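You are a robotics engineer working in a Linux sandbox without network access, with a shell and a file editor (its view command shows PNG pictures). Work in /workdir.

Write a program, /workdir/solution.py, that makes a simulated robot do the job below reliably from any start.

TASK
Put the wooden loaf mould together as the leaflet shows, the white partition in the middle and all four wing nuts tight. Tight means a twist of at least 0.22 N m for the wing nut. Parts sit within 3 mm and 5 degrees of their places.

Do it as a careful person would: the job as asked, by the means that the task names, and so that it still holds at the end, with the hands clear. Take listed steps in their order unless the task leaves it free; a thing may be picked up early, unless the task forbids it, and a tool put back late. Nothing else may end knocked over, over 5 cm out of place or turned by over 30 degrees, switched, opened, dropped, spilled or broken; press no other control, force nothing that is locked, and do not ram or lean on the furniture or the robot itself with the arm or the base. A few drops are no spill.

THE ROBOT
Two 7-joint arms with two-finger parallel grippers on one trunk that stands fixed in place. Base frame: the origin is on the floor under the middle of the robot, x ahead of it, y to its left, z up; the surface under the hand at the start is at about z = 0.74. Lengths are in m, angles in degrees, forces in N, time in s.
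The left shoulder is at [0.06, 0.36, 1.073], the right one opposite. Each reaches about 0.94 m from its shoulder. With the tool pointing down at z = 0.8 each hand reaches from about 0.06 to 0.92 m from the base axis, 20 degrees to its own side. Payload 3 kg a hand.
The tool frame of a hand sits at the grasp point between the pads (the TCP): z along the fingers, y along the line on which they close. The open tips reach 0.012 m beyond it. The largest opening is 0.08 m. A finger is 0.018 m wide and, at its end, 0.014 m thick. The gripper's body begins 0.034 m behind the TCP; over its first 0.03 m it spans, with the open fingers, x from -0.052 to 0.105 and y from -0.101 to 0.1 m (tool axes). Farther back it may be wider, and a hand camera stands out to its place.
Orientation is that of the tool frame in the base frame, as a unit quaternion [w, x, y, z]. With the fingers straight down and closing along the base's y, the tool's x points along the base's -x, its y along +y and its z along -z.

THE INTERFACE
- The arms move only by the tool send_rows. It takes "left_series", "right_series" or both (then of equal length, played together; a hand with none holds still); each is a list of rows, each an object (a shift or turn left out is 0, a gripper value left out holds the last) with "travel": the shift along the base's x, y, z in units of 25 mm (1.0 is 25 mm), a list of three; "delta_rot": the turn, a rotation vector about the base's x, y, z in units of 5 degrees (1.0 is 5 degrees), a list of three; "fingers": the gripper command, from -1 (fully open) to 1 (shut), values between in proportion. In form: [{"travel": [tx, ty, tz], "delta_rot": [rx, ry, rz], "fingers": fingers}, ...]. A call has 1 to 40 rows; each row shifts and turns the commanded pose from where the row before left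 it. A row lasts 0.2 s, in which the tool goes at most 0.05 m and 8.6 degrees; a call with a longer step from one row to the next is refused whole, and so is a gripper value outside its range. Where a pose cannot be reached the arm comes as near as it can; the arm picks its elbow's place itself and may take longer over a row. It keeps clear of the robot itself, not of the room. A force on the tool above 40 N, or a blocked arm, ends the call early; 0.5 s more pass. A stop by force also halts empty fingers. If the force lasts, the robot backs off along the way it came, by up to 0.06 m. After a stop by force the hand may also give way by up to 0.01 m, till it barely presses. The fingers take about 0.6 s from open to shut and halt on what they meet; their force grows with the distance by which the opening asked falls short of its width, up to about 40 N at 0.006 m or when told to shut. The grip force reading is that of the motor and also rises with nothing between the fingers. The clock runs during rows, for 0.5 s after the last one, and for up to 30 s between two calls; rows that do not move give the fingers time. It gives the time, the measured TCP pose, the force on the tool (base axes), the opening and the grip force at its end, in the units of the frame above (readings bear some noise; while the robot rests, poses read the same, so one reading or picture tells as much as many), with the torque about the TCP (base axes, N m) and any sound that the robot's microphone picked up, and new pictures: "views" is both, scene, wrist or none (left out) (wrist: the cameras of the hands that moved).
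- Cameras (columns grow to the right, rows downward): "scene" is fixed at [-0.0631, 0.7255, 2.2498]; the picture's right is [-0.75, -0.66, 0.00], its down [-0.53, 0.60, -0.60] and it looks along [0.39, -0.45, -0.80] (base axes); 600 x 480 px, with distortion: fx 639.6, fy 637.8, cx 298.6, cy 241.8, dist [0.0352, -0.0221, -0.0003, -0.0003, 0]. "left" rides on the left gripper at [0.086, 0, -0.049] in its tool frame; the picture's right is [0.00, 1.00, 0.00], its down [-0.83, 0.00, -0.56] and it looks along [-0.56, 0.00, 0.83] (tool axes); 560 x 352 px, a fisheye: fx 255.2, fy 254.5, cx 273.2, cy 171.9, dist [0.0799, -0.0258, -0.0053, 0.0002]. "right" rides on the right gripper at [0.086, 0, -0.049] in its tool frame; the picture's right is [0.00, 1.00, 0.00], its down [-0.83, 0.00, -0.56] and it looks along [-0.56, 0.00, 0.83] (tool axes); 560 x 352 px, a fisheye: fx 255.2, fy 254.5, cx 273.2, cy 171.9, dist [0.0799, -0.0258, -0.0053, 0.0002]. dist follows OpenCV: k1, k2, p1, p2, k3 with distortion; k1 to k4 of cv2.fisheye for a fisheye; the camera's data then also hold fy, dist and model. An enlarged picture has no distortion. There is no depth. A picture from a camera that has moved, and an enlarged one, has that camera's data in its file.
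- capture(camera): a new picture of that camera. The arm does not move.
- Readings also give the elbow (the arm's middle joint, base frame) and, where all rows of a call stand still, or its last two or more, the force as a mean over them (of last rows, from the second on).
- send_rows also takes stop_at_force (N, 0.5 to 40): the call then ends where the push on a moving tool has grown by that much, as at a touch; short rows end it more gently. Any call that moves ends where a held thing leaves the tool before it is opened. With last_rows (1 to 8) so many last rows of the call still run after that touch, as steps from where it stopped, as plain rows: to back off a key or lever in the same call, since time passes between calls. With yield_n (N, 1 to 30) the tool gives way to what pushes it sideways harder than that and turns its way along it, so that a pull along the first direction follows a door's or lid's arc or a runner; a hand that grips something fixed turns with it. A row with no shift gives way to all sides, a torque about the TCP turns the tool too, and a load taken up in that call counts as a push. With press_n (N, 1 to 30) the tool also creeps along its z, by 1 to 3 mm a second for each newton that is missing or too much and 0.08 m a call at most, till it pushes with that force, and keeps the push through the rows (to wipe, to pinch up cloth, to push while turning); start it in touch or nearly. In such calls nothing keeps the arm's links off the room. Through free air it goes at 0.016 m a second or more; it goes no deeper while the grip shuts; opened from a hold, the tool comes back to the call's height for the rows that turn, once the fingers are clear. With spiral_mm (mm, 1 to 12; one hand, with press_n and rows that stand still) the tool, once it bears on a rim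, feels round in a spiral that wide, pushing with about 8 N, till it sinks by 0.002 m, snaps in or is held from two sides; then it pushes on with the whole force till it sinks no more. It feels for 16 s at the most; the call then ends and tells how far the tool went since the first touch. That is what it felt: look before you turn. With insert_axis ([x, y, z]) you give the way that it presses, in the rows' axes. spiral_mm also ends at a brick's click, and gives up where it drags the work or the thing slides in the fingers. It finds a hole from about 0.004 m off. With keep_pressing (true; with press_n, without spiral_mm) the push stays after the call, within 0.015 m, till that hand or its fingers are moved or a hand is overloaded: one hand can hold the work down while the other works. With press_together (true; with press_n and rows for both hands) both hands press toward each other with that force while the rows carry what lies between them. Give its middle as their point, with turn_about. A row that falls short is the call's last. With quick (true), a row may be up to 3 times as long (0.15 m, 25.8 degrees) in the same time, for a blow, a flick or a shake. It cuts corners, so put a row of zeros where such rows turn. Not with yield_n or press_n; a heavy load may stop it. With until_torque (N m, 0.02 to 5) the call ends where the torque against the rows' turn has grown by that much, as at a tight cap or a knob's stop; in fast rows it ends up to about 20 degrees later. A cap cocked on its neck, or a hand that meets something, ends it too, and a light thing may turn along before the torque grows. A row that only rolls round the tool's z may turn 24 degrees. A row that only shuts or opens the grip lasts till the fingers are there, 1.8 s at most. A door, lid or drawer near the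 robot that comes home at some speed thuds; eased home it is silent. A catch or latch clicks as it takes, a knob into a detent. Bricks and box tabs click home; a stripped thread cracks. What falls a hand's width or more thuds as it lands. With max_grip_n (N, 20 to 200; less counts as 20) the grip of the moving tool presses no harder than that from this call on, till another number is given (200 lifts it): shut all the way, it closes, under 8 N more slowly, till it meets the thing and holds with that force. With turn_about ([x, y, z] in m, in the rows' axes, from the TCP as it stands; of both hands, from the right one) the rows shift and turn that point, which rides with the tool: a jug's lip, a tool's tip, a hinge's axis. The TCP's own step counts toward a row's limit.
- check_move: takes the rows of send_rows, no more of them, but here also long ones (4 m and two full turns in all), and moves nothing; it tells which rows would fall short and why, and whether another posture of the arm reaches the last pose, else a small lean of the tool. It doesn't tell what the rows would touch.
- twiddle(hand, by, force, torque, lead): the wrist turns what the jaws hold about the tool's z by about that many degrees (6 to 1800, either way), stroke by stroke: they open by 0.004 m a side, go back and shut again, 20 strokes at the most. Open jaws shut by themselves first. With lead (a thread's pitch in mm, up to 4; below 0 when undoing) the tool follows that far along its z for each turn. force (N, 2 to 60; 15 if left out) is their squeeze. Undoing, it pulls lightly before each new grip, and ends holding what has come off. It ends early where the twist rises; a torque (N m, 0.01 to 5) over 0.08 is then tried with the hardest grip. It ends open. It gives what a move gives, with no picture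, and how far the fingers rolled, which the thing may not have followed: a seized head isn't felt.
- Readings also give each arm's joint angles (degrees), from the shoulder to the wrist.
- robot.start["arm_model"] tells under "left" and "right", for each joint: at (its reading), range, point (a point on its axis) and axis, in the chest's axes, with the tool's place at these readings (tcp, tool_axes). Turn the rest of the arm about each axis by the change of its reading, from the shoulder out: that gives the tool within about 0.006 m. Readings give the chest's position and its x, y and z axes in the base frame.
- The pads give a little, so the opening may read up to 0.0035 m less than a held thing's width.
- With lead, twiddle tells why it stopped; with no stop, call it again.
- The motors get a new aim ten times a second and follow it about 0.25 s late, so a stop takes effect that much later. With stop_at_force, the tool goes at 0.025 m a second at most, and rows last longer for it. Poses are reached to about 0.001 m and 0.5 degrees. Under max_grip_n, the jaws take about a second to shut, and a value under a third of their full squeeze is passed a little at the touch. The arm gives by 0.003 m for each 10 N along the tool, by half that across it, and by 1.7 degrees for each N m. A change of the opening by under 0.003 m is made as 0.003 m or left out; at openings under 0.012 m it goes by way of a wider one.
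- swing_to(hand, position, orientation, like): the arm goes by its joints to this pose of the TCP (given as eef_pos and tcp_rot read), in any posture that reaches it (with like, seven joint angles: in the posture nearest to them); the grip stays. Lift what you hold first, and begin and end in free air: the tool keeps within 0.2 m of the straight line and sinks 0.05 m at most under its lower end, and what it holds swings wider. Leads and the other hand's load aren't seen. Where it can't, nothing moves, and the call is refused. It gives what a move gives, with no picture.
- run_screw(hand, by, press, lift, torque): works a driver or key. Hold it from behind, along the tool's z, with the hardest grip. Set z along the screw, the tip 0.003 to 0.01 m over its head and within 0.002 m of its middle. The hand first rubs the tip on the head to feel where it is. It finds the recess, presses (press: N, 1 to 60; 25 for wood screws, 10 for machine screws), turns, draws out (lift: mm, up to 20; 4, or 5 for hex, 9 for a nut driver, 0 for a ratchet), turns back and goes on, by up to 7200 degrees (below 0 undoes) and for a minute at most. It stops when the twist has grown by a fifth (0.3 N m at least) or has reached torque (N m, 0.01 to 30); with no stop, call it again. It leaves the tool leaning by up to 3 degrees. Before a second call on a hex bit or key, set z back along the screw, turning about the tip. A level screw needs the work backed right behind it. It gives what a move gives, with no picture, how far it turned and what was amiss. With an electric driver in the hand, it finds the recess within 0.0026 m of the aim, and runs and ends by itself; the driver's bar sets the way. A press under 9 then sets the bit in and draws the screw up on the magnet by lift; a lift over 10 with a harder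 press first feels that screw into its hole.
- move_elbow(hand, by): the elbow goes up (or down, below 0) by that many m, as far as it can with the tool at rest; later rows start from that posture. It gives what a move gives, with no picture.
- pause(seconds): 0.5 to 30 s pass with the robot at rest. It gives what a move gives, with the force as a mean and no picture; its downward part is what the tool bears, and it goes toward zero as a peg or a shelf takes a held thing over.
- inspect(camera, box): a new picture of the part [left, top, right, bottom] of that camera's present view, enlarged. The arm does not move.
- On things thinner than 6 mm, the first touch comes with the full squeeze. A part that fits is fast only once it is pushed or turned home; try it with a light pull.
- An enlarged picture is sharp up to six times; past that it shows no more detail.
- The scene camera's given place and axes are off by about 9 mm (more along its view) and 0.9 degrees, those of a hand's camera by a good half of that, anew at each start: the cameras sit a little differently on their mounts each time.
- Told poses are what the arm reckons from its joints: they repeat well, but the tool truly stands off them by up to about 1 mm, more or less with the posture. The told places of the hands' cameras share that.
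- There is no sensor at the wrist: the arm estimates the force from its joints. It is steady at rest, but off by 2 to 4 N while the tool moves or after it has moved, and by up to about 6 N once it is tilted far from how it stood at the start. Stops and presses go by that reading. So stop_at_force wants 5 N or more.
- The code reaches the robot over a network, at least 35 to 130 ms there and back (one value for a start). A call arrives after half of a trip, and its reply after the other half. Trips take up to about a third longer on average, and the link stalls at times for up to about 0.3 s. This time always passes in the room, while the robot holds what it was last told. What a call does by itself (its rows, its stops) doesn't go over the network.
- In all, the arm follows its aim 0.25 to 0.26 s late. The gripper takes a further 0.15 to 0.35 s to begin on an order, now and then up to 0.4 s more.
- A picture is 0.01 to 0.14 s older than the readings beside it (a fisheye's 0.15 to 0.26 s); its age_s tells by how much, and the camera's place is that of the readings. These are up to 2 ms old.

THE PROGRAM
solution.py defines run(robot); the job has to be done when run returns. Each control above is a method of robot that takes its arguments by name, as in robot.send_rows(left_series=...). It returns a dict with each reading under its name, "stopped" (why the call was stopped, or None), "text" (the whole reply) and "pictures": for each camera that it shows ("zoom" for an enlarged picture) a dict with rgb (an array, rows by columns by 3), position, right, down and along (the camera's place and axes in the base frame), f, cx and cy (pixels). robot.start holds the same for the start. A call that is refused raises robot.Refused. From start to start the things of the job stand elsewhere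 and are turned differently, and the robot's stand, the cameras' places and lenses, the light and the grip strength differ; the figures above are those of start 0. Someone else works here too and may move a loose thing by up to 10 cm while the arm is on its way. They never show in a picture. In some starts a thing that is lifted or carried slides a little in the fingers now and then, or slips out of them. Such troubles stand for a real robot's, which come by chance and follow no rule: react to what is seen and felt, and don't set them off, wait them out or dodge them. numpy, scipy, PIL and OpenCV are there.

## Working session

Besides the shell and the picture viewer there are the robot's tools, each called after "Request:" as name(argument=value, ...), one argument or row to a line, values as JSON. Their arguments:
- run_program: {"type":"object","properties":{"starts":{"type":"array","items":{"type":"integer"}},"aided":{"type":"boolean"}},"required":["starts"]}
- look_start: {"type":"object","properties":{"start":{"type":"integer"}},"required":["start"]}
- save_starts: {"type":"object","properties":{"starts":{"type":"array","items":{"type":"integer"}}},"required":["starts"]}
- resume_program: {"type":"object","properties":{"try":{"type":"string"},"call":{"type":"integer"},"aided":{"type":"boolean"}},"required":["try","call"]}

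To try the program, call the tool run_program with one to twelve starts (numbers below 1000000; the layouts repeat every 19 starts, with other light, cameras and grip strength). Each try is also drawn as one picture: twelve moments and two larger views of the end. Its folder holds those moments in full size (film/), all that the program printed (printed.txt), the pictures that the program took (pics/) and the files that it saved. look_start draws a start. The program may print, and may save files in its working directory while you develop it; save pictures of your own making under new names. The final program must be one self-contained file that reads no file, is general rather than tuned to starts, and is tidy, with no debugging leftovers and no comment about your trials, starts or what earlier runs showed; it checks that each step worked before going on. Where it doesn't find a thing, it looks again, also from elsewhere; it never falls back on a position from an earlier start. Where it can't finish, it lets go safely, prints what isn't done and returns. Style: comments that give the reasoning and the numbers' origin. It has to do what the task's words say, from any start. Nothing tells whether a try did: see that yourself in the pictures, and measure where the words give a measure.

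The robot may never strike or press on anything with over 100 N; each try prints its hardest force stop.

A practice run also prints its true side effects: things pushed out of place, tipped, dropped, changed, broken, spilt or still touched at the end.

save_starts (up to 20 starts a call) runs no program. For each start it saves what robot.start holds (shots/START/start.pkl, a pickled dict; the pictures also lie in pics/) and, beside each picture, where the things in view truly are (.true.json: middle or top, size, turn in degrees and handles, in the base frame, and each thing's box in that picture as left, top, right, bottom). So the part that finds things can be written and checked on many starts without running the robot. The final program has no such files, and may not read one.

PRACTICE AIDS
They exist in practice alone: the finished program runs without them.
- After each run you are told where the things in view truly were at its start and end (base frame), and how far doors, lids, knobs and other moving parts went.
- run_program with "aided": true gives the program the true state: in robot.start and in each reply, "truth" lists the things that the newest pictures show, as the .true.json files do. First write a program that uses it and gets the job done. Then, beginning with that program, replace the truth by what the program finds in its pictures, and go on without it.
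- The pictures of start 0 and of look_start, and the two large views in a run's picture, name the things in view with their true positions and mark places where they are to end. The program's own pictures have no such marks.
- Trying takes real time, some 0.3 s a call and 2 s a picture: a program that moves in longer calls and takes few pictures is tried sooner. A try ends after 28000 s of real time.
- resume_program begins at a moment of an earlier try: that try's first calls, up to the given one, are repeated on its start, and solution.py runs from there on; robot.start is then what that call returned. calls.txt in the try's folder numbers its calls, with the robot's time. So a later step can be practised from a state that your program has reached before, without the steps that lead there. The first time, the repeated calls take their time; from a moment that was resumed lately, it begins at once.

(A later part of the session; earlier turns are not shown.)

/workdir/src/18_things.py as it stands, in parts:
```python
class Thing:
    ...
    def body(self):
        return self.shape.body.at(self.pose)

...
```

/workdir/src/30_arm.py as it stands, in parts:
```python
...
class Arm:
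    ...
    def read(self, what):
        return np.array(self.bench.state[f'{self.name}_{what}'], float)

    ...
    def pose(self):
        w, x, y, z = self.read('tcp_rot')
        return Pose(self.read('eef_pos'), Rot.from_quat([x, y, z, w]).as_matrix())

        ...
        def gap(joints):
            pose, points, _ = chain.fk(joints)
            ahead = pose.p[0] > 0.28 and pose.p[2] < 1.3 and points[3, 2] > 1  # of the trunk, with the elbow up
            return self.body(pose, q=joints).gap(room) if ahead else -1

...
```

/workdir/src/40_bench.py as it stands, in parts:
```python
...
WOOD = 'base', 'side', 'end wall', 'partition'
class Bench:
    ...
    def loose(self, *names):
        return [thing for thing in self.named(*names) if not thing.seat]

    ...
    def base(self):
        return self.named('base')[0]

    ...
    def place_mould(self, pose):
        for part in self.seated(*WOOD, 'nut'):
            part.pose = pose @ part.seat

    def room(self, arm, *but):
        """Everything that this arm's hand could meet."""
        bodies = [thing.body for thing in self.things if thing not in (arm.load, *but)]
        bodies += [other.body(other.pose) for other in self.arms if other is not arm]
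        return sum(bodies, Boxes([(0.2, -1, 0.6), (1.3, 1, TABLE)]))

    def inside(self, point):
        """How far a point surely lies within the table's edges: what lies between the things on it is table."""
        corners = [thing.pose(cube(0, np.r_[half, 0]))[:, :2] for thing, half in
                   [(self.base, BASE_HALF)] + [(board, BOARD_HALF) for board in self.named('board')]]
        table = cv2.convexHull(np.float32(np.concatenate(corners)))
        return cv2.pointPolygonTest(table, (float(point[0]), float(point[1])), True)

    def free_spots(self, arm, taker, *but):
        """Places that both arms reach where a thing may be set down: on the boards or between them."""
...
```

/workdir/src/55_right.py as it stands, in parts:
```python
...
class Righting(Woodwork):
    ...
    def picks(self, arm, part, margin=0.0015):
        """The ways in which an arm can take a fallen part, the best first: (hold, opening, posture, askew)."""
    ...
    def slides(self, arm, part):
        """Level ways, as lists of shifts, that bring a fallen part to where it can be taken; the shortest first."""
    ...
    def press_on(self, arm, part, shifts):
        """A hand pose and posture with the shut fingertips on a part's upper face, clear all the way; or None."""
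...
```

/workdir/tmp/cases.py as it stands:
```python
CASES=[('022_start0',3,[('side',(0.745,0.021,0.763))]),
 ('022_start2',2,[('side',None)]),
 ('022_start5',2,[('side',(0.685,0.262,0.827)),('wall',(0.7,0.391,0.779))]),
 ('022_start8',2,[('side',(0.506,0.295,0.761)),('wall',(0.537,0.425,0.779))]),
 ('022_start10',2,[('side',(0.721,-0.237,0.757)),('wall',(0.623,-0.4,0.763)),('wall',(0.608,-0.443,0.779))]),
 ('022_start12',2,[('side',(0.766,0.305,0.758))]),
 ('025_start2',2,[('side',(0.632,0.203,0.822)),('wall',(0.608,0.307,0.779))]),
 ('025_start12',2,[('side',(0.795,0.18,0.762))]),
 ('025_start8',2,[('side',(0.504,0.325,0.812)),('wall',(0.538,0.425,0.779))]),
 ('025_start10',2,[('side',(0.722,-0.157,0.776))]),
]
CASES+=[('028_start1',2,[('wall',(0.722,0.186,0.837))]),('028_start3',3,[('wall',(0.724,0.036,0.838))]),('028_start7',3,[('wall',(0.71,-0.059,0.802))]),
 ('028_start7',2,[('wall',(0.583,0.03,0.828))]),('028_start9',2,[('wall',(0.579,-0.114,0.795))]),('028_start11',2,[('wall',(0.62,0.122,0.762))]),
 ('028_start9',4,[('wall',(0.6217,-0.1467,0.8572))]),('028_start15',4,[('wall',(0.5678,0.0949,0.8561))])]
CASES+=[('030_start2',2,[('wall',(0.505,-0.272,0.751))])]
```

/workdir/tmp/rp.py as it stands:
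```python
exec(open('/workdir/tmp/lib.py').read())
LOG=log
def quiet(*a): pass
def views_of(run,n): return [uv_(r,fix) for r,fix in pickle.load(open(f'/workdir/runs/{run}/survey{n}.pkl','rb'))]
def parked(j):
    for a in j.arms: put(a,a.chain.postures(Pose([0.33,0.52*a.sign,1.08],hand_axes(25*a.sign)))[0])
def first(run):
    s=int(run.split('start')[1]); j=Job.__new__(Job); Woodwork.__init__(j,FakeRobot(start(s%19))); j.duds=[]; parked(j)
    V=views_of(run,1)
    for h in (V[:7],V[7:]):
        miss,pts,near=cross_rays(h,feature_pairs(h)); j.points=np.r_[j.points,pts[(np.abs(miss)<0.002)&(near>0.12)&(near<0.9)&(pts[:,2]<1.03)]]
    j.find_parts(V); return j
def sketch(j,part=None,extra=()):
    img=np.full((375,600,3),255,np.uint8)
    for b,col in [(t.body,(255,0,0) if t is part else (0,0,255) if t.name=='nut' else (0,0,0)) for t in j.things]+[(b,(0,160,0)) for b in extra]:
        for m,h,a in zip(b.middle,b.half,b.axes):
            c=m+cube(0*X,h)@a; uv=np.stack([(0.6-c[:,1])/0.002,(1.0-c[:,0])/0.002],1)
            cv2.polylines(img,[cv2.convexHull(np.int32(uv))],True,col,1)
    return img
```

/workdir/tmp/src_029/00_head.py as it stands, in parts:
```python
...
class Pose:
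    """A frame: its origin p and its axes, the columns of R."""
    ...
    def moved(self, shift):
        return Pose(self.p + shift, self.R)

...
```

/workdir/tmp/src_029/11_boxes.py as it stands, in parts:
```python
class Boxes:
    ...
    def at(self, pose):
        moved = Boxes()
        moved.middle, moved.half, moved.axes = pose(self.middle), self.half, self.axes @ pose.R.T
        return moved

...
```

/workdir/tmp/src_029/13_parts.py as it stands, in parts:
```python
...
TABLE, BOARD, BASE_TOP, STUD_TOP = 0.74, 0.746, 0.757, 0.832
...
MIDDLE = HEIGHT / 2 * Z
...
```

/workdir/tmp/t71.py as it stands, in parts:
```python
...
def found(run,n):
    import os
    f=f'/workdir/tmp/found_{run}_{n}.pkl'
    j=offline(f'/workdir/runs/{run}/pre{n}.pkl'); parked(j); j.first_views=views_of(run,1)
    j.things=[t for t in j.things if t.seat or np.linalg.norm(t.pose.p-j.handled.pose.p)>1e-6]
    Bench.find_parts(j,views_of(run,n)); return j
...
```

```bash
cd /workdir; cat tmp/e60.py; cat tmp/devlog.py; sed -n '/FALLEN end wall \[ 0.6227/,$p' runs/031_start13/log.txt | cut -c1-200 | grep -vE '^found|^   (refit|in place)' | head -80
```

```text
# wood only, with drops
MAX_TROUBLES=9; MAX_T=2200
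_H=dict(rng=None,armed=None,todo=None)
_take=Woodwork.take; _send=Arm.send; _survey=Bench.survey
def take(self,arm,part,*a):
    if _H['rng'] is None:
        _H['rng']=np.random.default_rng(int(abs(self.robot.start['left_eef_pos'][0])*1e5)+SEED); _H['todo']=list(TODO)
    n=len(self.seated(*WOOD))-1
    _take(self,arm,part,*a)
    if n in _H['todo'] and tilt(part.pose)<5 and part.lifts==1: _H['todo'].remove(n); _H['armed']=_H['rng'].uniform(*DEPTH)
def send(self,rows,**o):
    if _H['armed'] and self.load:
        k=max(1,int(len(rows)*_H['armed'])); _H['armed']=None; lost,self.load=self.load,None
        rows=[dict(r) for r in rows[:k+2]]; rows[k-1]['fingers']=0.0
        _send(self,rows,**o); self.rest(); lost.pose=self.pose@self.hold
        self.bench.things.remove(lost); log('DROP',lost.name,self.pose.p); raise Lost('harness drop')
    return _send(self,rows,**o)
def show(self):
    for t in self.robot.capture(camera='scene').get('truth',[]):
        if any(w in t['name'] for w in ('side','wall','partition','parts board')): log('   truth',{k:v for k,v in t.items() if k not in ('box','size','handles')})
def survey(self):

    try: _survey(self)
    finally:
        if self.surveys>1: show(self)
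Woodwork.take=take; Arm.send=send; Bench.survey=survey
_cp=checkpoint
def checkpoint(j,name):
    _cp(j,name)
    if name=='walls': raise Guard('wood done')
SEED=1; DEPTH=(0.15,0.95); TODO=[0,1,3]

_fp=Bench.find_parts; _SAME=[0]
_guard=guard
def guard(job):
    w=why(); _SAME[0]=_SAME[0]+1 if ('not all the' in w or 'no hand can' in w) else 0
    if _SAME[0]>=2: raise Guard('stuck')
    return _guard(job)


import pickle, time, traceback
_LOG=open('log.txt','w'); _T0=time.time(); _K=[0]
def log(*a):
    _LOG.write(' '.join((np.array2string(np.round(x,4),separator=',',suppress_small=True) if isinstance(x,np.ndarray) else ('%.4g'%x if isinstance(x,float) else str(x))) for x in a)+'\n'); _LOG.flush()
def dump(name,obj): pickle.dump(obj,open(name+'.pkl','wb'))
def pk(v): return (v.pic,v.tool.p,v.opening)
def st(a,tag,s=None): log('  ',tag,'t=%.1f'%a.bench.state['t'],a.pose.p,'F',a.read('contact_force').round(1),'T',a.read('ft_torque').round(2),'op %.4f'%a.opening,'q7 %.0f'%np.degrees(a.q[6]),s or '')
def keep(tag,v,shape,pose):
    k=2 if v.model=='fisheye' else 1
    img=cv2.resize(v.rgb,None,fx=k,fy=k,interpolation=cv2.INTER_CUBIC)
    P=pose(shape.seen_from(pose.inv()(v.p))[0]); P=P[in_the_open(v,P)] if len(P) else P
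    for u in v.project(P): cv2.circle(img,(int(((u[0]+.5)*k-.5)*16),int(((u[1]+.5)*k-.5)*16)),20,(0,255,0),-1,cv2.LINE_AA,4)
    _K[0]+=1; cv2.imwrite('k%03d_%s.jpg'%(_K[0],tag),img[...,::-1]); log('   [k%03d]'%_K[0])
KINDS=[BASE,SIDE,WALL]+BOARDS+[NUT,LUMP]
def checkpoint(j,name):
    def seat(t): return None if not t.seat else (0 if t.name=='base' else 1+[s is t.seat for s in SEATS[t.name]].index(True))
    d=dict(t=j.state['t'],things=[(t.name,KINDS.index(t.shape) if t.shape in KINDS else (t.shape.body.middle,t.shape.body.half),t.pose.p,t.pose.R,seat(t),(t.support,t.wound,t.tight) if t.name=='nut' else None) for t in j.things],
           arms=[(a.fix,a.parked) for a in j.arms],start={k:v for k,v in j.robot.start.items()},points=j.points,surveys=j.surveys,drawn=j.drawn,handled=j.handled and (j.handled.name,j.handled.pose.p,j.handled.pose.R,j.came_from))
    dump(name,d); log('CHECKPOINT',name,'t',j.state['t'])

_TROUBLES=[0]; MAX_TROUBLES=20; MAX_T=4500
class Guard(BaseException): pass
def guard(job):
    _TROUBLES[0]+=1
    if _TROUBLES[0]>=MAX_TROUBLES or job.state['t']>MAX_T: raise Guard('dev guard')
    return 'TROUBLE %d t %.0f'%(_TROUBLES[0],job.state['t'])
def why():
    tb=traceback.extract_tb(sys.exc_info()[2])
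    return 'EXC '+' > '.join(f.name for f in tb[1:])+': '+str(sys.exc_info()[1])[:200]
import sys
_run=run
def run(robot):
    global print
    print=lambda *a: log('PRINT',*a)
    try: _run(robot)
    except Guard as g: log('GUARD',g)
    except Exception: log(traceback.format_exc()); sys.stdout.write('CRASH\n')

import threading, collections
_PROF=collections.Counter(); _PC=[time.process_time()]
def _wrap(owner,name):
    f=getattr(owner,name) if owner else globals()[name]
    def g(*a,**k):
        t=time.process_time()
        try: return f(*a,**k)
        finally: _PROF[name]+=time.process_time()-t
    setattr(owner,name,g) if owner else globals().__setitem__(name,g)
for o,n in [(None,'calibrate'),(Nutwork,'find_parts'),(Bench,'find_fallen'),(NutLooks,'search'),(NutLooks,'__init__'),(None,'fit_nut'),(Job,'find_stud'),(Nutwork,'resting_place'),(Nutwork,'turning_grip'),(Arm,'route'),(Woodwork,'best_way'),(Nutwork,'roll_room'),(Righting,'standing_place'),(None,'keep'),(None,'dump'),(Arm,'call'),(Arm,'look'),(Arm,'zoom')]: _wrap(o,n)
_run2=run
def run(robot):
    _run2(robot); log('CPU %.0f wall %.0f'%(time.process_time()-_PC[0],time.time()-_T0),{k:round(v) for k,v in _PROF.most_common()})
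_survey0=Bench.survey
def _survey1(self):
    if self.things and self.missing().get('wooden parts not in place'): checkpoint(self,'pre%d'%(self.surveys+1))
    elif self.things: checkpoint(self,'npre%d'%(self.surveys+1))
    _survey0(self)
Bench.survey=_survey1
FALLEN end wall [ 0.6227,-0.0992, 0.745 ] [0.,1.,0.] 0.7522
spots [([0.522, -0.338], 0.24), ([0.634, 0.386], 0.24), ([0.504, -0.292], 0.21), ([0.78, 0.388], 0.18), ([0.584, 0.404], 0.12), ([0.576, 0.334], 0.1), ([0.744, 0.346], 0.08)]
   truth {'name': 'grooved side', 'centre': [0.647, 0.062, 0.79], 'yaw': 171.0, 'tilt': 0, 'foot_top_z': [0.757, 0.823]}
   truth {'name': 'end wall', 'centre': [0.544, 0.028, 0.79], 'yaw': -9.0, 'tilt': 0, 'foot_top_z': [0.757, 0.823]}
   truth {'name': 'grooved side', 'centre': [0.631, -0.041, 0.79], 'yaw': -9.0, 'tilt': 0, 'foot_top_z': [0.757, 0.823]}
   truth {'name': 'end wall', 'centre': [0.622, -0.099, 0.745], 'yaw': 98.0, 'tilt': 90, 'foot_top_z': [0.74, 0.75]}
   truth {'name': 'loaf partition', 'centre': [0.668, -0.335, 0.779], 'yaw': -85.0, 'tilt': 0, 'foot_top_z': [0.746, 0.812]}
   truth {'name': 'right mould parts board', 'centre': [0.622, -0.264, 0.749], 'yaw': -85.0, 'tilt': 0, 'foot_top_z': [0.74, 0.758]}
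OPEN UP end wall right
   travel t 1110 [0.544 ,0.0252,0.8998] top 1.09 off 0.3 0.3 elbow 0.00 sunk 0.00 q7 1
   [k033]
   shut t=1118.1 [0.5442,0.0269,0.8097] F [ 0.2, 0.3,-0.8] T [-0.1 , 0.09, 0.16] op 0.0097 q7 -34 
   hold [-3.1031,-0.0472,-0.1957] [-0.04,-0.73, 0.06] 0.6433 48 op 0.0097
   [k034]
   aside [0.61 ,0.16 ,0.773] lean 1 [ 37., 54.,  9., 70., -9., 57.,-42.]
   travel t 1128 [0.61  ,0.1569,0.8428] top 0.92 off 0.2 0.4 elbow 0.01 sunk 0.00 q7 3
   hold [ 0.441 ,-0.0499,-0.1678] [-0.05,-0.47, 0.07] 0.831 48 op 0.0097
   [k035]
   stood 0.2 t=1132.5 [0.6107,0.1582,0.793 ] F [ 0.5,-0.1,-0.1] T [-0.14, 0.05, 0.08] op 0.0097 q7 -40 
OPEN UP side right
   travel t 1144 [ 0.6305,-0.0414, 0.8998] top 0.90 off 0.5 0.3 elbow 0.03 sunk -0.00 q7 -5
   [k036]
   shut t=1153.0 [ 0.6311,-0.0408, 0.8102] F [ 1.1, 0.4,-1.4] T [-0.21,-0.06, 0.23] op 0.0240 q7 37 
   hold [-0.1417, 0.0394, 0.4387] [ 0.03, 0.16,-0.08] 0.8235 28 op 0.024
   [k037]
   aside [ 0.6179,-0.2237, 0.779 ] lean 0 [  8., 24.,  5.,122., -4., 34., 16.]
   travel t 1161 [ 0.6178,-0.2237, 0.8492] top 0.90 off 0.6 0.3 elbow 0.02 sunk -0.00 q7 -5
   hold [ 0.0476,-0.0117, 0.1508] [-0.01,-0.06, 0.03] 0.8578 28 op 0.024
   [k038]
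   stood -0.1 t=1166.4 [ 0.6179,-0.224 , 0.7992] F [ 1.2, 0.1,-3.5] T [-0.25, 0.05, 0.1 ] op 0.0240 q7 11 
OPEN UP side left
   travel t 1179 [ 0.33,-0.52, 1.08] top 1.08 off 0.5 0.3 elbow 0.04 sunk 0.01 q7 5
   travel t 1186 [0.647 ,0.0613,0.8999] top 1.09 off 0.7 0.4 elbow 0.11 sunk 0.02 q7 -21
   [k039]
   shut t=1194.4 [0.6474,0.0622,0.8103] F [ 0.5,-0.7, 1.1] T [0.11,0.38,0.17] op 0.0240 q7 -182 
   hold [ 0.062 , 0.0768,-0.084 ] [ 0.05,-0.09,-0.04] 0.7813 35 op 0.024
   [k040]
   aside [0.7368,0.2418,0.779 ] lean 0 [  7., 40.,  3., 94., -3., 46.,-19.]
   travel t 1206 [0.7368,0.2418,0.849 ] top 0.92 off 0.3 0.4 elbow 0.18 sunk 0.07 q7 -30
   elbow 0.04 q7 -9 1208 (np.float64(0.0008750556599258636), np.float64(0.3788678942751278))
   hold [-0.3089, 0.1172, 0.5794] [ 0.09, 0.35,-0.14] 0.7267 36 op 0.024
   [k041]
   stood -0.1 t=1212.3 [0.7364,0.2416,0.7991] F [ 0.8,-0.7,-1.9] T [0.15,0.07,0.09] op 0.0240 q7 -28 
EXC carry_on > stand_up > open_up: no hand can take the end wall
TROUBLE 7 t 1215
PRINT no hand can take the end wall; looking again
CHECKPOINT pre8 t 1223
   travel t 1228 [0.33,0.52,1.08] top 1.09 off 0.2 0.2 elbow 0.09 sunk 0.02 q7 12
   travel t 1269 [0.33,0.52,1.08] top 1.11 off 0.4 0.2 elbow 0.01 sunk 0.00 q7 1
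mould [0.6397,0.0103,0.7395] 0.6124
   search [3.4,3.4,3.3,1.8,1.7,1.6,1.5,1.3,1.1,1.1,1.1,1. ]
      fallen [ 0.6227,-0.099 , 0.7444] [ 0.02, 1.  ,-0.01] 0.7368 1030
      fallen [ 0.6228,-0.0987, 0.7442] [-0.02, 1.  , 0.02] 0.7419 1017
      fallen [ 0.6226,-0.0988, 0.7451] [0.02,1.  ,0.01] 0.7236 1042
      fallen [ 0.6258,-0.0831, 0.7514] [-0.12, 0.96, 0.27] 0.3144 762
      fallen [0.9394,0.0906,0.795 ] [-0.21, 0.77,-0.61] 0.4606 891
      fallen [ 0.6215,-0.0997, 0.7539] [-0.04, 0.95, 0.3 ] 0.4472 1146
      fallen [ 0.6098,-0.084 , 0.7811] [-0.62, 0.78,-0.07] 0.1911 996
      fallen [ 0.5996,-0.0845, 0.7774] [0.59,0.77,0.23] 0.2006 1013
      fallen [ 0.7103,-0.123 , 0.743 ] [0.03,1.  ,0.07] 0.3075 1028
      fallen [ 0.7024,-0.1044, 0.7528] [-0.01, 0.95,-0.31] 0.3233 900
      fallen [ 0.6068,-0.1623, 0.76  ] [-0.09, 0.9 ,-0.42] 0.2739 985
      fallen [ 0.6986,-0.12  , 0.7475] [ 0.09, 0.98,-0.15] 0.319 977
      fallen [ 0.6228,-0.0987, 0.7442] [ 0.02, 1.  ,-0.02] 0.744 1024
      fallen [ 0.6228,-0.0987, 0.7442] [ 0.02, 1.  ,-0.02] 0.7476 1022
      fallen [ 0.6227,-0.0988, 0.7444] [ 0.02, 1.  ,-0.01] 0.7373 1021
      fallen [ 0.6227,-0.099 , 0.7444] [ 0.02, 1.  ,-0.01] 0.7345 1029
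      fallen [ 0.6228,-0.0987, 0.7442] [ 0.02, 1.  ,-0.02] 0.7407 1023
      fallen [ 0.6227,-0.0988, 0.7444] [ 0.02, 1.  ,-0.01] 0.7419 1018
      fallen [ 0.6228,-0.0987, 0.7442] [ 0.02, 1.  ,-0.02] 0.7441 1022
      fallen [ 0.6228,-0.0986, 0.7441] [ 0.02, 1.  ,-0.02] 0.7459 1020
      fallen [ 0.6228,-0.0986, 0.7441] [ 0.02, 1.  ,-0.02] 0.7455 1025
      fallen [ 0.6227,-0.0988, 0.7443] [ 0.02, 1.  ,-0.01] 0.7409 1022
      fallen [ 0.6228,-0.0986, 0.7442] [ 0.02, 1.  ,-0.02] 0.7467 1022
      fallen [ 0.6228,-0.0986, 0.7442] [ 0.02, 1.  ,-0.02] 0.7437 1019
      fallen [ 0.6226,-0.0989, 0.7446] [ 0.02, 1.  ,-0.01] 0.737 1031
      fallen [ 0.6232,-0.0976, 0.7431] [ 0.02, 1.  ,-0.01] 0.6871 939
      fallen [ 0.6227,-0.0988, 0.7444] [ 0.02, 1.  ,-0.01] 0.7421 1022
      fallen [ 0.6228,-0.0986, 0.7441] [ 0.02, 1.  ,-0.03] 0.744 1016
      fallen [ 0.6226,-0.0989, 0.745 ] [ 0., 1.,-0.] 0.7225 1011
```

```bash
cd /workdir; ls runs/031_start13 | head -70; cat tmp/t73.py; cat tmp/t71.py
```

```text
calls.txt
film
film.png
k001_refit.jpg
k002_hold.jpg
k003_refit.jpg
k004_hold.jpg
k005_refit.jpg
k006_hold.jpg
k007_hold.jpg
k008_refit.jpg
k009_refit.jpg
k010_refit.jpg
k011_refit.jpg
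k012_hold.jpg
k013_refit.jpg
k014_hold.jpg
k015_hold.jpg
k016_refit.jpg
k017_hold.jpg
k018_hold.jpg
k019_refit.jpg
k020_hold.jpg
k021_hold.jpg
k022_refit.jpg
k023_refit.jpg
k024_hold.jpg
k025_hold.jpg
k026_refit.jpg
k027_refit.jpg
k028_groove.jpg
k029_refit.jpg
k030_groove.jpg
k031_refit.jpg
k032_hold.jpg
k033_refit.jpg
k034_hold.jpg
k035_hold.jpg
k036_refit.jpg
k037_hold.jpg
k038_hold.jpg
k039_refit.jpg
k040_hold.jpg
k041_hold.jpg
log.txt
pics
pre2.pkl
pre3.pkl
pre4.pkl
pre5.pkl
pre6.pkl
pre7.pkl
pre8.pkl
printed.txt
solution.py
survey1.pkl
survey2.pkl
survey3.pkl
survey4.pkl
survey5.pkl
survey6.pkl
survey7.pkl
survey8.pkl
whold1120.pkl
whold1128.pkl
whold1155.pkl
whold1162.pkl
whold1197.pkl
whold1208.pkl
whold121.pkl
__name__='x'
exec(open('/workdir/tmp/t71.py').read())
run,n=sys.argv[1],int(sys.argv[2])
j=found(run,n); part=[p for p in j.loose(*WOOD) if p.fallen][0]; V=views_of(run,n)
m=part.pose(MIDDLE); ims=[]
for v in sorted(V,key=lambda v:np.linalg.norm(v.p-m))[:6]:
    if not in_the_open(v,m[None])[0]: continue
    img=draw(v,WHOLE[part.shape],part.pose,5)
    for b in j.named('board'): draw(v,b.shape,b.pose,5,img=img,col=(0,0,255))
    u=(v.project(m[None])[0]*5).astype(int); img=np.pad(img,((300,300),(300,300),(0,0))); ims.append(img[u[1]+50:u[1]+550,u[0]+50:u[0]+550])
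save('a',ims[:3]+[sketch(j,part)],2,500)
LOG(plan(j,part))
exec(open('/workdir/tmp/rp.py').read()); exec(open('/workdir/tmp/cases.py').read())
def log(*a):
    if a[0] in('FALLEN',): LOG('  ',*a)
def plan(j,part):
    msg=''
    for k in range(3):
        arms = sorted(j.arms, key=lambda arm: abs(arm.stretch(part.pose(MIDDLE)) - 0.55)); t0=time.time()
        if k and not part.fallen: break
        r=next(((arm,way,f,m) for m in BULGES for arm in arms for way in islice(j.picks(arm,part),6) for f in [j.standing_place(arm,part,way[0],arm,way[2],m)] if f),None)
        if not r:
            msg+=' | NONE picks %s'%[len(list(islice(j.picks(a,part),3))) for a in arms]
            f=next(((arm,sh,f) for arm in arms for sh in islice(j.slides(arm,part),8) for f in [j.press_on(arm,part,sh)] if f),None)
            return msg+(' SLIDE %s %s n%d lean %.0f'%(f[0].name,f[1][-1].round(2),len(f[1]),angle(f[2][0].R[:,2],-Z)) if f else ' NO SLIDE')+' %.0fs'%(time.time()-t0)
        arm,(hold,op,q,ask),(place,q2),m=r
        ln=lambda p:angle((p@hold.inv()).R[:,2],-Z)*np.sign((p@hold.inv()).R[2,0])
        msg+=' | %s lean %.0f->%.0f ask %d at %s str %.1f %.1f bulge %.2f in %.2f d %.2f %.0fs'%(arm.name[0],ln(part.pose),ln(place),ask,(hold.inv().p*1000).round(),arm.chain.strain(q),arm.chain.strain(q2),arm.chain.bulge(q,q2),j.inside(place.p),np.linalg.norm((place(MIDDLE)-part.pose(MIDDLE))[:2]),time.time()-t0)
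        part.pose=place
    return msg
def found(run,n):
    import os
    f=f'/workdir/tmp/found_{run}_{n}.pkl'
    j=offline(f'/workdir/runs/{run}/pre{n}.pkl'); parked(j); j.first_views=views_of(run,1)
    j.things=[t for t in j.things if t.seat or np.linalg.norm(t.pose.p-j.handled.pose.p)>1e-6]
    Bench.find_parts(j,views_of(run,n)); return j
if __name__=='__main__':
  for run,n in [('028_start11',2),('028_start1',2),('028_start3',3),('028_start7',3),('028_start7',2),('028_start9',2)][int(sys.argv[1])::2]:
    LOG(run,n); t0=time.time(); j=found(run,n); LOG('   %.0fs'%(time.time()-t0),[t.name for t in j.seated(*WOOD)])
    for part in j.loose(*WOOD):
        while part.fallen:
            m=plan(j,part); LOG('  ',m)
            if 'NO SLIDE' not in m: break
            b=j.seated('end wall','partition') or j.seated('side')
            if not b: break
            o=min(b,key=lambda o:j.best_way(o,o.pose)[0]); j.things.remove(o); LOG('   out',o.name)
```

```bash
cd /workdir; python tmp/t73.py 031_start13 7 2>&1 | tail -5
```

```text
   FALLEN end wall [ 0.6227,-0.0992, 0.745 ] [0.,1.,0.] 0.7522
 | NONE picks [0, 0] NO SLIDE 5s
```

View /workdir/tmp/a.png

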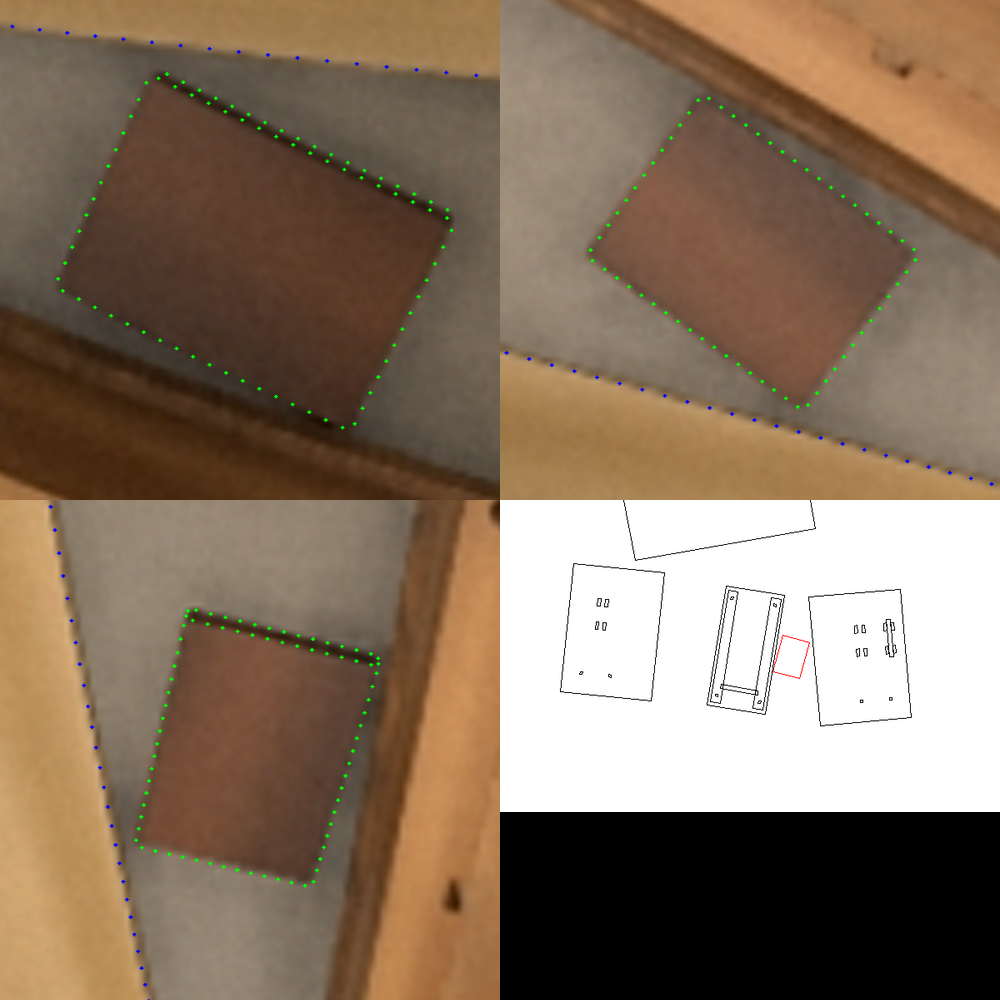

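```bash
cd /workdir; cat > tmp/t74.py <<'E'
__name__='x'
exec(open('/workdir/tmp/t71.py').read())
run,n=sys.argv[1],int(sys.argv[2])
j=found(run,n); part=[p for p in j.loose(*WOOD) if p.fallen][0]
for arm in j.arms:
    spots=np.array(j.free_spots(arm,arm,part)); LOG(arm.name,len(spots), [s[:2].round(2).tolist() for s in spots if abs(s[2]-TABLE)<1e-6])
    for sh in islice(j.slides(arm,part),8): LOG(arm.name,sh[-1],len(sh),bool(j.press_on(arm,part,sh)))
m=part.pose(MIDDLE)
LOG([(round(dx,2),round(j.inside(m+[dx,0,0]),3)) for dx in np.arange(-0.3,0.3,0.05)])
E
python tmp/t74.py 031_start13 7 2>&1 | tail -25
```

```text
   FALLEN end wall [ 0.6227,-0.0992, 0.745 ] [0.,1.,0.] 0.7522
left 70 [[0.5, -0.12], [0.5, -0.08], [0.54, -0.12], [0.54, -0.08], [0.54, 0.13], [0.54, 0.16], [0.54, 0.2], [0.57, -0.12], [0.57, -0.08], [0.57, 0.13], [0.57, 0.16], [0.57, 0.2], [0.61, -0.12], [0.61, -0.08], [0.61, 0.13], [0.61, 0.16], [0.61, 0.2], [0.64, -0.12], [0.64, 0.13], [0.64, 0.16], [0.64, 0.2], [0.68, 0.13], [0.68, 0.16], [0.68, 0.2], [0.71, 0.13], [0.71, 0.16], [0.75, 0.09], [0.75, 0.13], [0.75, 0.16], [0.78, 0.13], [0.78, 0.16]]
right 53 [[0.5, -0.12], [0.5, -0.08], [0.54, -0.12], [0.54, -0.08], [0.54, 0.13], [0.54, 0.16], [0.54, 0.2], [0.57, -0.12], [0.57, -0.08], [0.57, 0.13], [0.57, 0.16], [0.57, 0.2], [0.61, -0.12], [0.61, -0.08], [0.61, 0.13], [0.61, 0.16], [0.64, -0.12], [0.64, 0.13], [0.68, -0.12], [0.71, -0.12], [0.75, -0.12]]
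[(np.float64(-0.3), -0.143), (np.float64(-0.25), -0.093), (np.float64(-0.2), -0.043), (np.float64(-0.15), 0.006), (np.float64(-0.1), 0.056), (np.float64(-0.05), 0.105), (np.float64(-0.0), 0.155), (np.float64(0.05), 0.133), (np.float64(0.1), 0.083), (np.float64(0.15), 0.033), (np.float64(0.2), -0.017), (np.float64(0.25), -0.066)]
```

```bash
cd /workdir; cat src/11_boxes.py; sed -n 1,121p src/13_parts.py
```

```text
class Boxes:
    """A body as boxes, each given by its low and high corner, to keep things clear of each other."""
    def __init__(self, *corners):
        corners = np.reshape(np.array(corners, float), (-1, 2, 3))
        self.middle, self.half = corners.mean(1), np.abs(corners[:, 1] - corners[:, 0]) / 2
        self.axes = np.tile(np.eye(3), (len(corners), 1, 1))  # as rows

    def at(self, pose):
        moved = Boxes()
        moved.middle, moved.half, moved.axes = pose(self.middle), self.half, self.axes @ pose.R.T
        return moved

    def widened(self, by):
        """Upright boxes, made wider to all sides but no higher."""
        wide = self.at(Pose())
        wide.half = self.half + [by, by, 0]
        return wide

    def __add__(self, other):
        both = Boxes()
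        both.middle, both.half, both.axes = (np.concatenate([getattr(self, name), getattr(other, name)])
                                             for name in ('middle', 'half', 'axes'))
        return both

    def __iter__(self):
        for middle, half, axes in zip(self.middle, self.half, self.axes):
            yield Boxes([-half, half]).at(Pose(middle, axes.T))

    def gap(self, other, far=0.03):
        """The least gap to another body, up to far and below 0 if they overlap: by separating axes."""
        spans = [np.einsum('nij,ni->nj', np.abs(body.axes), body.half) for body in (self, other)]
        apart = other.middle - self.middle[:, None]
        i, j = np.nonzero((np.abs(apart) - spans[0][:, None] - spans[1]).max(2) < far)
        a, b = self.axes[i], other.axes[j]
        ways = np.concatenate([a, b, unit(np.cross(a[:, :, None], b[:, None]).reshape(-1, 9, 3) + 1e-9)], 1)
        reach = sum(np.abs(ways @ axes.transpose(0, 2, 1)) @ half[..., None]
                    for axes, half in ((a, self.half[i]), (b, other.half[j])))
        return float((np.abs(ways @ apart[i, j][..., None]) - reach).max(1).min(initial=far))


def rod(a, b, radius):
    """A box round the line from a to b."""
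    return Boxes([(-radius,) * 3, (radius, radius, np.linalg.norm(b - a) + radius)]).at(facing(a, b))


def bulk(things):
    return sum((thing.body for thing in things), Boxes())


def finger_corners(opening):
    """Both fingers in the tool frame: the pad, the slanting shank, the root."""
    return [np.sort([[-x, s * (opening / 2 + y0), z0], [x, s * (opening / 2 + y1), z1]], 0) for s in (-1, 1)
            for x, y0, y1, z0, z1 in ((0.009, 0, 0.014, -0.007, 0.0124), (0.009, 0.007, 0.02, -0.016, -0.007),
                                      (0.011, 0.011, 0.027, -0.04, -0.016))]


# The gripper's body, rounded toward the fingers, the wrist's last link and the camera.
HAND = (Boxes([(-0.04, -0.101, -0.045), (0.04, 0.101, -0.034)], [(-0.052, -0.101, -0.13), (0.052, 0.101, -0.045)],
              [(-0.05, -0.05, -0.3), (0.05, 0.05, -0.13)])
        + Boxes([(-0.03, -0.011, -0.06), (0.03, 0.03, 0.002)]).at(Pose(CAMERA, MOUNT)))


# The parts, as measured in enlarged pictures (m). Each frame lies in the middle of the part's foot.
TABLE, BOARD, BASE_TOP, STUD_TOP = 0.74, 0.746, 0.757, 0.832
HEIGHT, SIDE_HALF, WALL_HALF = 0.066, np.array([0.135, 0.012]), np.array([0.045, 0.005])
BASE_HALF, BOARD_HALF = np.array([0.145, 0.07]), np.array([0.155, 0.11])
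SIDE_TOP = BASE_TOP + HEIGHT
STUD_X, STUD_Y, GROOVE_X = 0.118, 0.052, 0.096
STUDS = np.array([[x * STUD_X, y * STUD_Y, STUD_TOP - TABLE] for y in (-1, 1) for x in (-1, 1)])


def base_shape(board=True, foot=BASE_TOP):
    """The base's board and its studs, from the height foot on."""
    plank = [*-BASE_HALF, 0], [*BASE_HALF, BASE_TOP - TABLE]
    shape = Shape(0.008, plank, *[(top * [1, 1, 0] - 0.003 * (X + Y), top + 0.003 * (X + Y)) for top in STUDS])
    if board:
        shape.box(*plank)
    for x, y, z in STUDS:
        length = STUD_TOP - foot - 0.002
        shape.cones.append((np.array([x, y, foot - TABLE + 0.001]), 0.003, length, 0.003, 4 + int(length / 0.012)))
        shape.ring([x, y, z], 0.0021, Z, n=8)
    return shape


def stud_shape():
    """What shows of a stud above a side; its frame lies in the stud's top."""
    shape = Shape(0.001)
    shape.cones.append((-0.0085 * Z, 0.003, 0.0072, 0.003, 8))
    shape.ring(0 * Z, 0.0021, Z, n=12)
    return shape


def side_shape():
    """A side; its grooves are in its +y face."""
    shape = Shape(0.008, [(*-SIDE_HALF, 0), (*SIDE_HALF, HEIGHT)])
    (x, y), top, half, floor = SIDE_HALF, HEIGHT, 0.0055, SIDE_HALF[1] - 0.006
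    shape.edge([-x, -y, top], [x, -y, top], Z, -Y)
    shape.block([-x, -y, 0], [x, floor, top])
    ends = [-x] + [g + s * half for g in (-GROOVE_X, 0, GROOVE_X) for s in (-1, 1)] + [x]
    for a, b in zip(ends[::2], ends[1::2]):
        shape.edge([a, y, top], [b, y, top], Z, Y)
        shape.block([a, 0, 0], [b, y, top])
    for a, b in zip(ends[1::2], ends[2::2]):
        shape.edge([a, floor, top], [b, floor, top], Z, Y, 0.004)
        for at, face in ((a, X), (b, -X)):
            shape.edge([at, floor, top], [at, y, top], Z, face, 0.003)
            shape.edge([at, y, 0.014], [at, y, top], Y, face, 0.016)
    for s in (-1, 1):
        shape.edge([s * x, -y, top], [s * x, y, top], Z, s * X, 0.004)
        shape.ring([s * STUD_X, 0, top - 0.0001], 0.0038, Z, n=12)
        for t in (-1, 1):
            shape.edge([s * x, t * y, 0], [s * x, t * y, top], s * X, t * Y)
    return shape


def wall_shape():
    """An end wall or the partition, with its length along x."""
    shape = Shape(0.005, [(*-WALL_HALF, 0), (*WALL_HALF, HEIGHT)])
    shape.box([*-WALL_HALF, 0], [*WALL_HALF, HEIGHT], [{'-z', s} for s in ('-x', '+x', '-y', '+y')])
    return shape


def board_shape(slots, pegs, plank=True):
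    """A parts board: four cleats round each slot for a wall, and pegs for nuts; both given by their y."""
    top = BOARD - TABLE
    cleats = [np.sort([[x - 0.009, y + s * 0.0055, top], [x + 0.009, y + s * 0.0125, top + 0.012]], 0)
              for y in slots for x in (0.012, 0.068) for s in (-1, 1)]
    pins = [((-0.108, y - 0.003, top), (-0.102, y + 0.003, top + 0.009)) for y in pegs]
    shape = Shape(0.008 if plank else 0.005, [(*-BOARD_HALF, 0), (*BOARD_HALF, top)], *cleats, *pins)
    for corners in cleats:
        shape.box(*corners, [{'-z', s} for s in ('-x', '+x', '-y', '+y')])
    for y in pegs:
        shape.cones.append((np.array([-0.105, y, top]), 0.0025, 0.008, 0.0025, 3))
    if plank:
        shape.box([*-BOARD_HALF, 0], [*BOARD_HALF, top], [{'-z', s} for s in ('-x', '+x', '-y', '+y')])
    return shape


WING = np.array([[6.9, 2.8], [10.9, 4.4], [17.2, 11.2], [17.6, 16.4], [14.5, 19.2], [9.7, 17.5], [5.8, 11.6]]) / 1000
BOSS = (0.0075, 0.0112, 0.006)  # radius at the foot, height, radius at the top
NUT_MIDDLE = 0.010 * Z


def nut_shape(wing=WING, boss=BOSS, half=0.0017):
    """A wing nut: z from its seat to its wings, x along them. The wings' outline is radius, height."""
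    shape = Shape(0.0016, [(-0.007, -0.007, 0), (0.007, 0.007, 0.0112)], [(-0.0176, -0.0017, 0.009), (0.0176, 0.0017, 0.019)],
                  [(-0.012, -0.0017, 0.004), (0.012, 0.0017, 0.009)])
    r0, height, r1 = boss
    shape.ring(0 * Z, r0, -Z, rim=True, n=24)
    shape.ring(0 * Z, 0.0043, -Z, n=12)
    shape.ring(height * Z, r1, Z, rim=True, n=20)
    shape.ring(height * Z, 0.0033, Z, n=8)
    shape.cones.append((0 * Z, r0, height, r1, 7))
    round_ = [turn(Z, a) for a in range(0, 360, 30)]
    shape.solid([Z, -Z] + [R @ [height, 0, r0 - r1] for R in round_],
                [height * Z, 0 * Z] + [R @ [0.97 * r0, 0, 0] for R in round_])
    for s in (-1, 1):
        corners = np.array([[s * r, 0, z] for r, z in wing])
        rims = unit(np.cross(np.diff(corners, axis=0), -s * Y))
        for face in (Y, -Y):
            for a, b, rim in zip(corners, np.roll(corners, -1, 0), [*rims, face]):
                shape.edge(a + half * face, b + half * face, face, rim)
        shape.solid([*rims, Y, -Y, -s * X], [*corners[:-1], half * Y, -half * Y, s * 0.005 * X])
    return shape


def all_round(shape):
    """A side or wall with the edges of its foot too, which show once it has fallen over."""
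    whole, foot = Shape(1), shape.marks[shape.marks[:, 0, 2] > HEIGHT - 0.001]
    whole.add(shape, Pose())
    whole.marks = np.r_[whole.marks, foot * [1, 1, -1] + np.outer([HEIGHT, 0, 0, 0], Z)]
    return whole


BASE, STUD, SIDE, WALL, NUT = base_shape(), stud_shape(), side_shape(), wall_shape(), nut_shape()
WHOLE = {shape: all_round(shape) for shape in (SIDE, WALL)}
MIDDLE = HEIGHT / 2 * Z
LUMP = Shape(1, [(-0.017, -0.017, 0), (0.017, 0.017, 0.02)])  # a nut not yet looked at closely
BOARDS = [board_shape([0.03], [0.065, -0.005]), board_shape([-0.005, -0.075], [0.005, -0.065])]
```

```bash
cd /workdir; cat > tmp/t74.py <<'E'
__name__='x'
exec(open('/workdir/tmp/t71.py').read())
run,n=sys.argv[1],int(sys.argv[2])
j=found(run,n); part=[p for p in j.loose(*WOOD) if p.fallen][0]
p0=part.pose; m=p0(MIDDLE); b0=j.base.pose; arm=j.arms[1]
for sh in (0,0.02,0.04):
  j.place_mould(b0.moved(sh*b0.R[:,1]*np.sign(b0.R[1,1])))
  LOG('shift',sh)
  for y in (-0.08,-0.092,-0.104,-0.116):
    s=''
    for x in np.arange(0.45,0.64,0.02):
        part.pose=p0.moved([x-m[0],y-m[1],0])
        if part.body.at(Pose(0.003*Z)).gap(j.room(arm,part))<0: s+=' X'; continue
        w=next(j.picks(arm,part,0.006),None)
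        s+=' 6' if w else ' 1' if next(j.picks(arm,part),None) else ' .'
    LOG(y,s)
E
time python tmp/t74.py 031_start13 7 2>&1 | tail -25
```

```text
   FALLEN end wall [ 0.6227,-0.0992, 0.745 ] [0.,1.,0.] 0.7522
shift 0
-0.08  6 6 . . X X X X X X
-0.092  6 6 1 . . . . . X X
-0.104  6 6 6 . . . . . . .
-0.116  6 6 1 . X X X X X X
shift 0.02
-0.08  6 6 6 . . . . . . .
-0.092  6 6 6 . . . . . . .
-0.104  6 6 6 . . . . . . .
-0.116  6 6 1 . X X X X X X
shift 0.04
-0.08  6 6 6 . . . . . . .
-0.092  6 6 6 . . . . . . .
-0.104  6 6 6 1 1 . . . . .
-0.116  6 6 6 6 X X X X X X
real	1m24.443s
user	1m28.681s
sys	0m0.732s
```

```bash
cd /workdir; sed -n '/detour 6 8/,$p' runs/031_start17/log.txt | cut -c1-200 | grep -vE '^found|^   (refit|in place)|fallen' | head -50; grep -n -B12 'detour 6 8' runs/031_start17/log.txt | cut -c1-200
```

```text
   detour 6 8
      leg [ 0.7512,-0.2044, 0.9722] [-0.,-0., 1., 0., 1., 0.,-1.] 1246
      leg [ 0.8146,-0.2523, 1.1253] [-1.,-0., 1., 0.,-0., 1.,-0.] 1248
      leg [ 0.8279,-0.3664, 1.2972] [ 0., 0.,-0.,-0.,-0.,-0., 0.] 1249
EXC carry_on > stand_up > put_aside > travel > detour > swing > g > call > call > _answer: it found no way there; nothing moved
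TROUBLE 7 t 1249
PRINT it found no way there; nothing moved; looking again
   aside [ 0.6715,-0.2362, 0.779 ] lean 48 [ -14.,  29.,  23., 121.,-142.,  21., -40.]
   travel t 1258 [ 0.6563,-0.2362, 0.8519] top 1.30 off 12.0 2.1 elbow 0.17 sunk 0.04 q7 -115
   detour 6 8
      leg [ 0.7596,-0.2075, 0.9691] [-1.,-0., 1., 0., 2., 0.,-2.] 1259
      leg [ 0.8199,-0.2549, 1.1233] [ 1., 0.,-1.,-0.,-1., 0., 2.] 1261
      leg [ 0.8306,-0.3676, 1.2937] [-2.,-0., 3., 1., 2., 0.,-2.] 1262
CHECKPOINT pre8 t 1276
   travel t 1276 [ 0.33,-0.52, 1.08] top 1.08 off 533.3 154.5 elbow 0.39 sunk 0.04 q7 -193
   detour 2 3
      leg [ 0.7838,-0.4051, 1.1422] [ 2.,-0.,-3.,-0.,-5., 0., 5.] 1278
      leg [ 0.6978,-0.464 , 1.1336] [ 3.,-0.,-3., 0.,-0.,-0., 0.] 1280
      leg [ 0.5824,-0.5174, 1.1287] [ 1.,-0.,-1., 0.,-0.,-0., 0.] 1282
      leg [ 0.4531,-0.5398, 1.1122] [ 1.,-0.,-1., 0.,-0.,-0., 0.] 1283
      leg [ 0.3299,-0.5202, 1.0796] [-0.,-0., 0., 0., 0.,-0., 0.] 1285
   travel t 1325 [0.33,0.52,1.08] top 1.11 off 0.2 0.4 elbow 0.04 sunk 0.01 q7 6
mould [ 0.6373,-0.0233, 0.7393] 0.6266
   search [2.3,1.9,1.8,1.8,1.7,1.7,1.6,1.6,1.5,1.5,1.4,1.4]
   truth {'name': 'grooved side', 'centre': [0.661, 0.024, 0.79], 'yaw': 154.0, 'tilt': 0, 'foot_top_z': [0.757, 0.823]}
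   truth {'name': 'end wall', 'centre': [0.551, 0.019, 0.79], 'yaw': 154.0, 'tilt': 0, 'foot_top_z': [0.757, 0.823]}
   truth {'name': 'grooved side', 'centre': [0.615, -0.071, 0.79], 'yaw': -26.0, 'tilt': 0, 'foot_top_z': [0.757, 0.823]}
   truth {'name': 'end wall', 'centre': [1.147, -0.33, 0.773], 'yaw': 91.0, 'tilt': 0, 'foot_top_z': [0.74, 0.806]}
   truth {'name': 'loaf partition', 'centre': [0.697, -0.356, 0.779], 'yaw': -97.0, 'tilt': 0, 'foot_top_z': [0.746, 0.812]}
   truth {'name': 'right mould parts board', 'centre': [0.667, -0.277, 0.749], 'yaw': -97.0, 'tilt': 0, 'foot_top_z': [0.74, 0.758]}
EXC carry_on > survey > _survey1 > survey > g > find_parts > find_parts: not all the wooden parts were found
TROUBLE 8 t 1360
PRINT not all the wooden parts were found; looking again
CHECKPOINT pre9 t 1360
   travel t 1387 [ 0.33,-0.52, 1.08] top 1.11 off 0.6 0.1 elbow 0.01 sunk 0.00 q7 2
   travel t 1427 [0.33,0.52,1.08] top 1.12 off 0.5 0.2 elbow 0.01 sunk 0.00 q7 2
mould [ 0.6373,-0.023 , 0.7396] 0.632
   search [1.9,1.6,1.5,1. ,0.9,0.8,0.7,0.7,0.7,0.6,0.6,0.5]
   truth {'name': 'grooved side', 'centre': [0.661, 0.024, 0.79], 'yaw': 154.0, 'tilt': 0, 'foot_top_z': [0.757, 0.823]}
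   truth {'name': 'end wall', 'centre': [0.551, 0.019, 0.79], 'yaw': 154.0, 'tilt': 0, 'foot_top_z': [0.757, 0.823]}
   truth {'name': 'grooved side', 'centre': [0.615, -0.071, 0.79], 'yaw': -26.0, 'tilt': 0, 'foot_top_z': [0.757, 0.823]}
   truth {'name': 'end wall', 'centre': [1.147, -0.33, 0.773], 'yaw': 91.0, 'tilt': 0, 'foot_top_z': [0.74, 0.806]}
   truth {'name': 'loaf partition', 'centre': [0.697, -0.356, 0.779], 'yaw': -97.0, 'tilt': 0, 'foot_top_z': [0.746, 0.812]}
EXC carry_on > survey > _survey1 > survey > g > find_parts > find_parts: not all the wooden parts were found
GUARD stuck
515-   truth {'name': 'end wall', 'centre': [0.585, -0.24, 0.791], 'yaw': -34.0, 'tilt': 90, 'foot_top_z': [0.746, 0.836]}
516-   truth {'name': 'loaf partition', 'centre': [0.697, -0.356, 0.779], 'yaw': -97.0, 'tilt': 0, 'foot_top_z': [0.746, 0.812]}
517-   truth {'name': 'right mould parts board', 'centre': [0.667, -0.277, 0.749], 'yaw': -97.0, 'tilt': 0, 'foot_top_z': [0.74, 0.758]}
518-STAND end wall right lean 42 [0.015,0.   ,0.056] 0.024 [  -1.,   9.,   2., 144.,  88.,  34.,-137.] 0
519-   travel t 1222 [ 0.5404,-0.31  , 0.8729] top 1.09 off 0.5 0.2 elbow 0.00 sunk 0.00 q7 -0
520-   refit [ 0.4724, 1.4311,-0.0997] [-0.  ,-0.  ,-0.04] 0.8304 40
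521-   [k045]
522-   shut t=1230.2 [ 0.5733,-0.2575, 0.806 ] F [ 0.5,-2.4,-0.7] T [ 0.35,-0.09, 0.28] op 0.0097 q7 -145 
523-   hold [ 0.4048,-0.0818, 0.2813] [ 0.1 ,-0.45,-0.22] 0.8449 30 op 0.0097
524-   [k046]
525-   aside [ 0.6715,-0.2362, 0.779 ] lean 48 [ -14.,  29.,  23., 121.,-142.,  21., -40.]
526-   travel t 1244 [ 0.6563,-0.2362, 0.8519] top 0.87 off 16.9 0.2 elbow 0.17 sunk 0.03 q7 -113
527:   detour 6 8
528-      leg [ 0.7512,-0.2044, 0.9722] [-0.,-0., 1., 0., 1., 0.,-1.] 1246
529-      leg [ 0.8146,-0.2523, 1.1253] [-1.,-0., 1., 0.,-0., 1.,-0.] 1248
530-      leg [ 0.8279,-0.3664, 1.2972] [ 0., 0.,-0.,-0.,-0.,-0., 0.] 1249
531-EXC carry_on > stand_up > put_aside > travel > detour > swing > g > call > call > _answer: it found no way there; nothing moved
532-TROUBLE 7 t 1249
533-PRINT it found no way there; nothing moved; looking again
534-   aside [ 0.6715,-0.2362, 0.779 ] lean 48 [ -14.,  29.,  23., 121.,-142.,  21., -40.]
535-   travel t 1258 [ 0.6563,-0.2362, 0.8519] top 1.30 off 12.0 2.1 elbow 0.17 sunk 0.04 q7 -115
536:   detour 6 8
```

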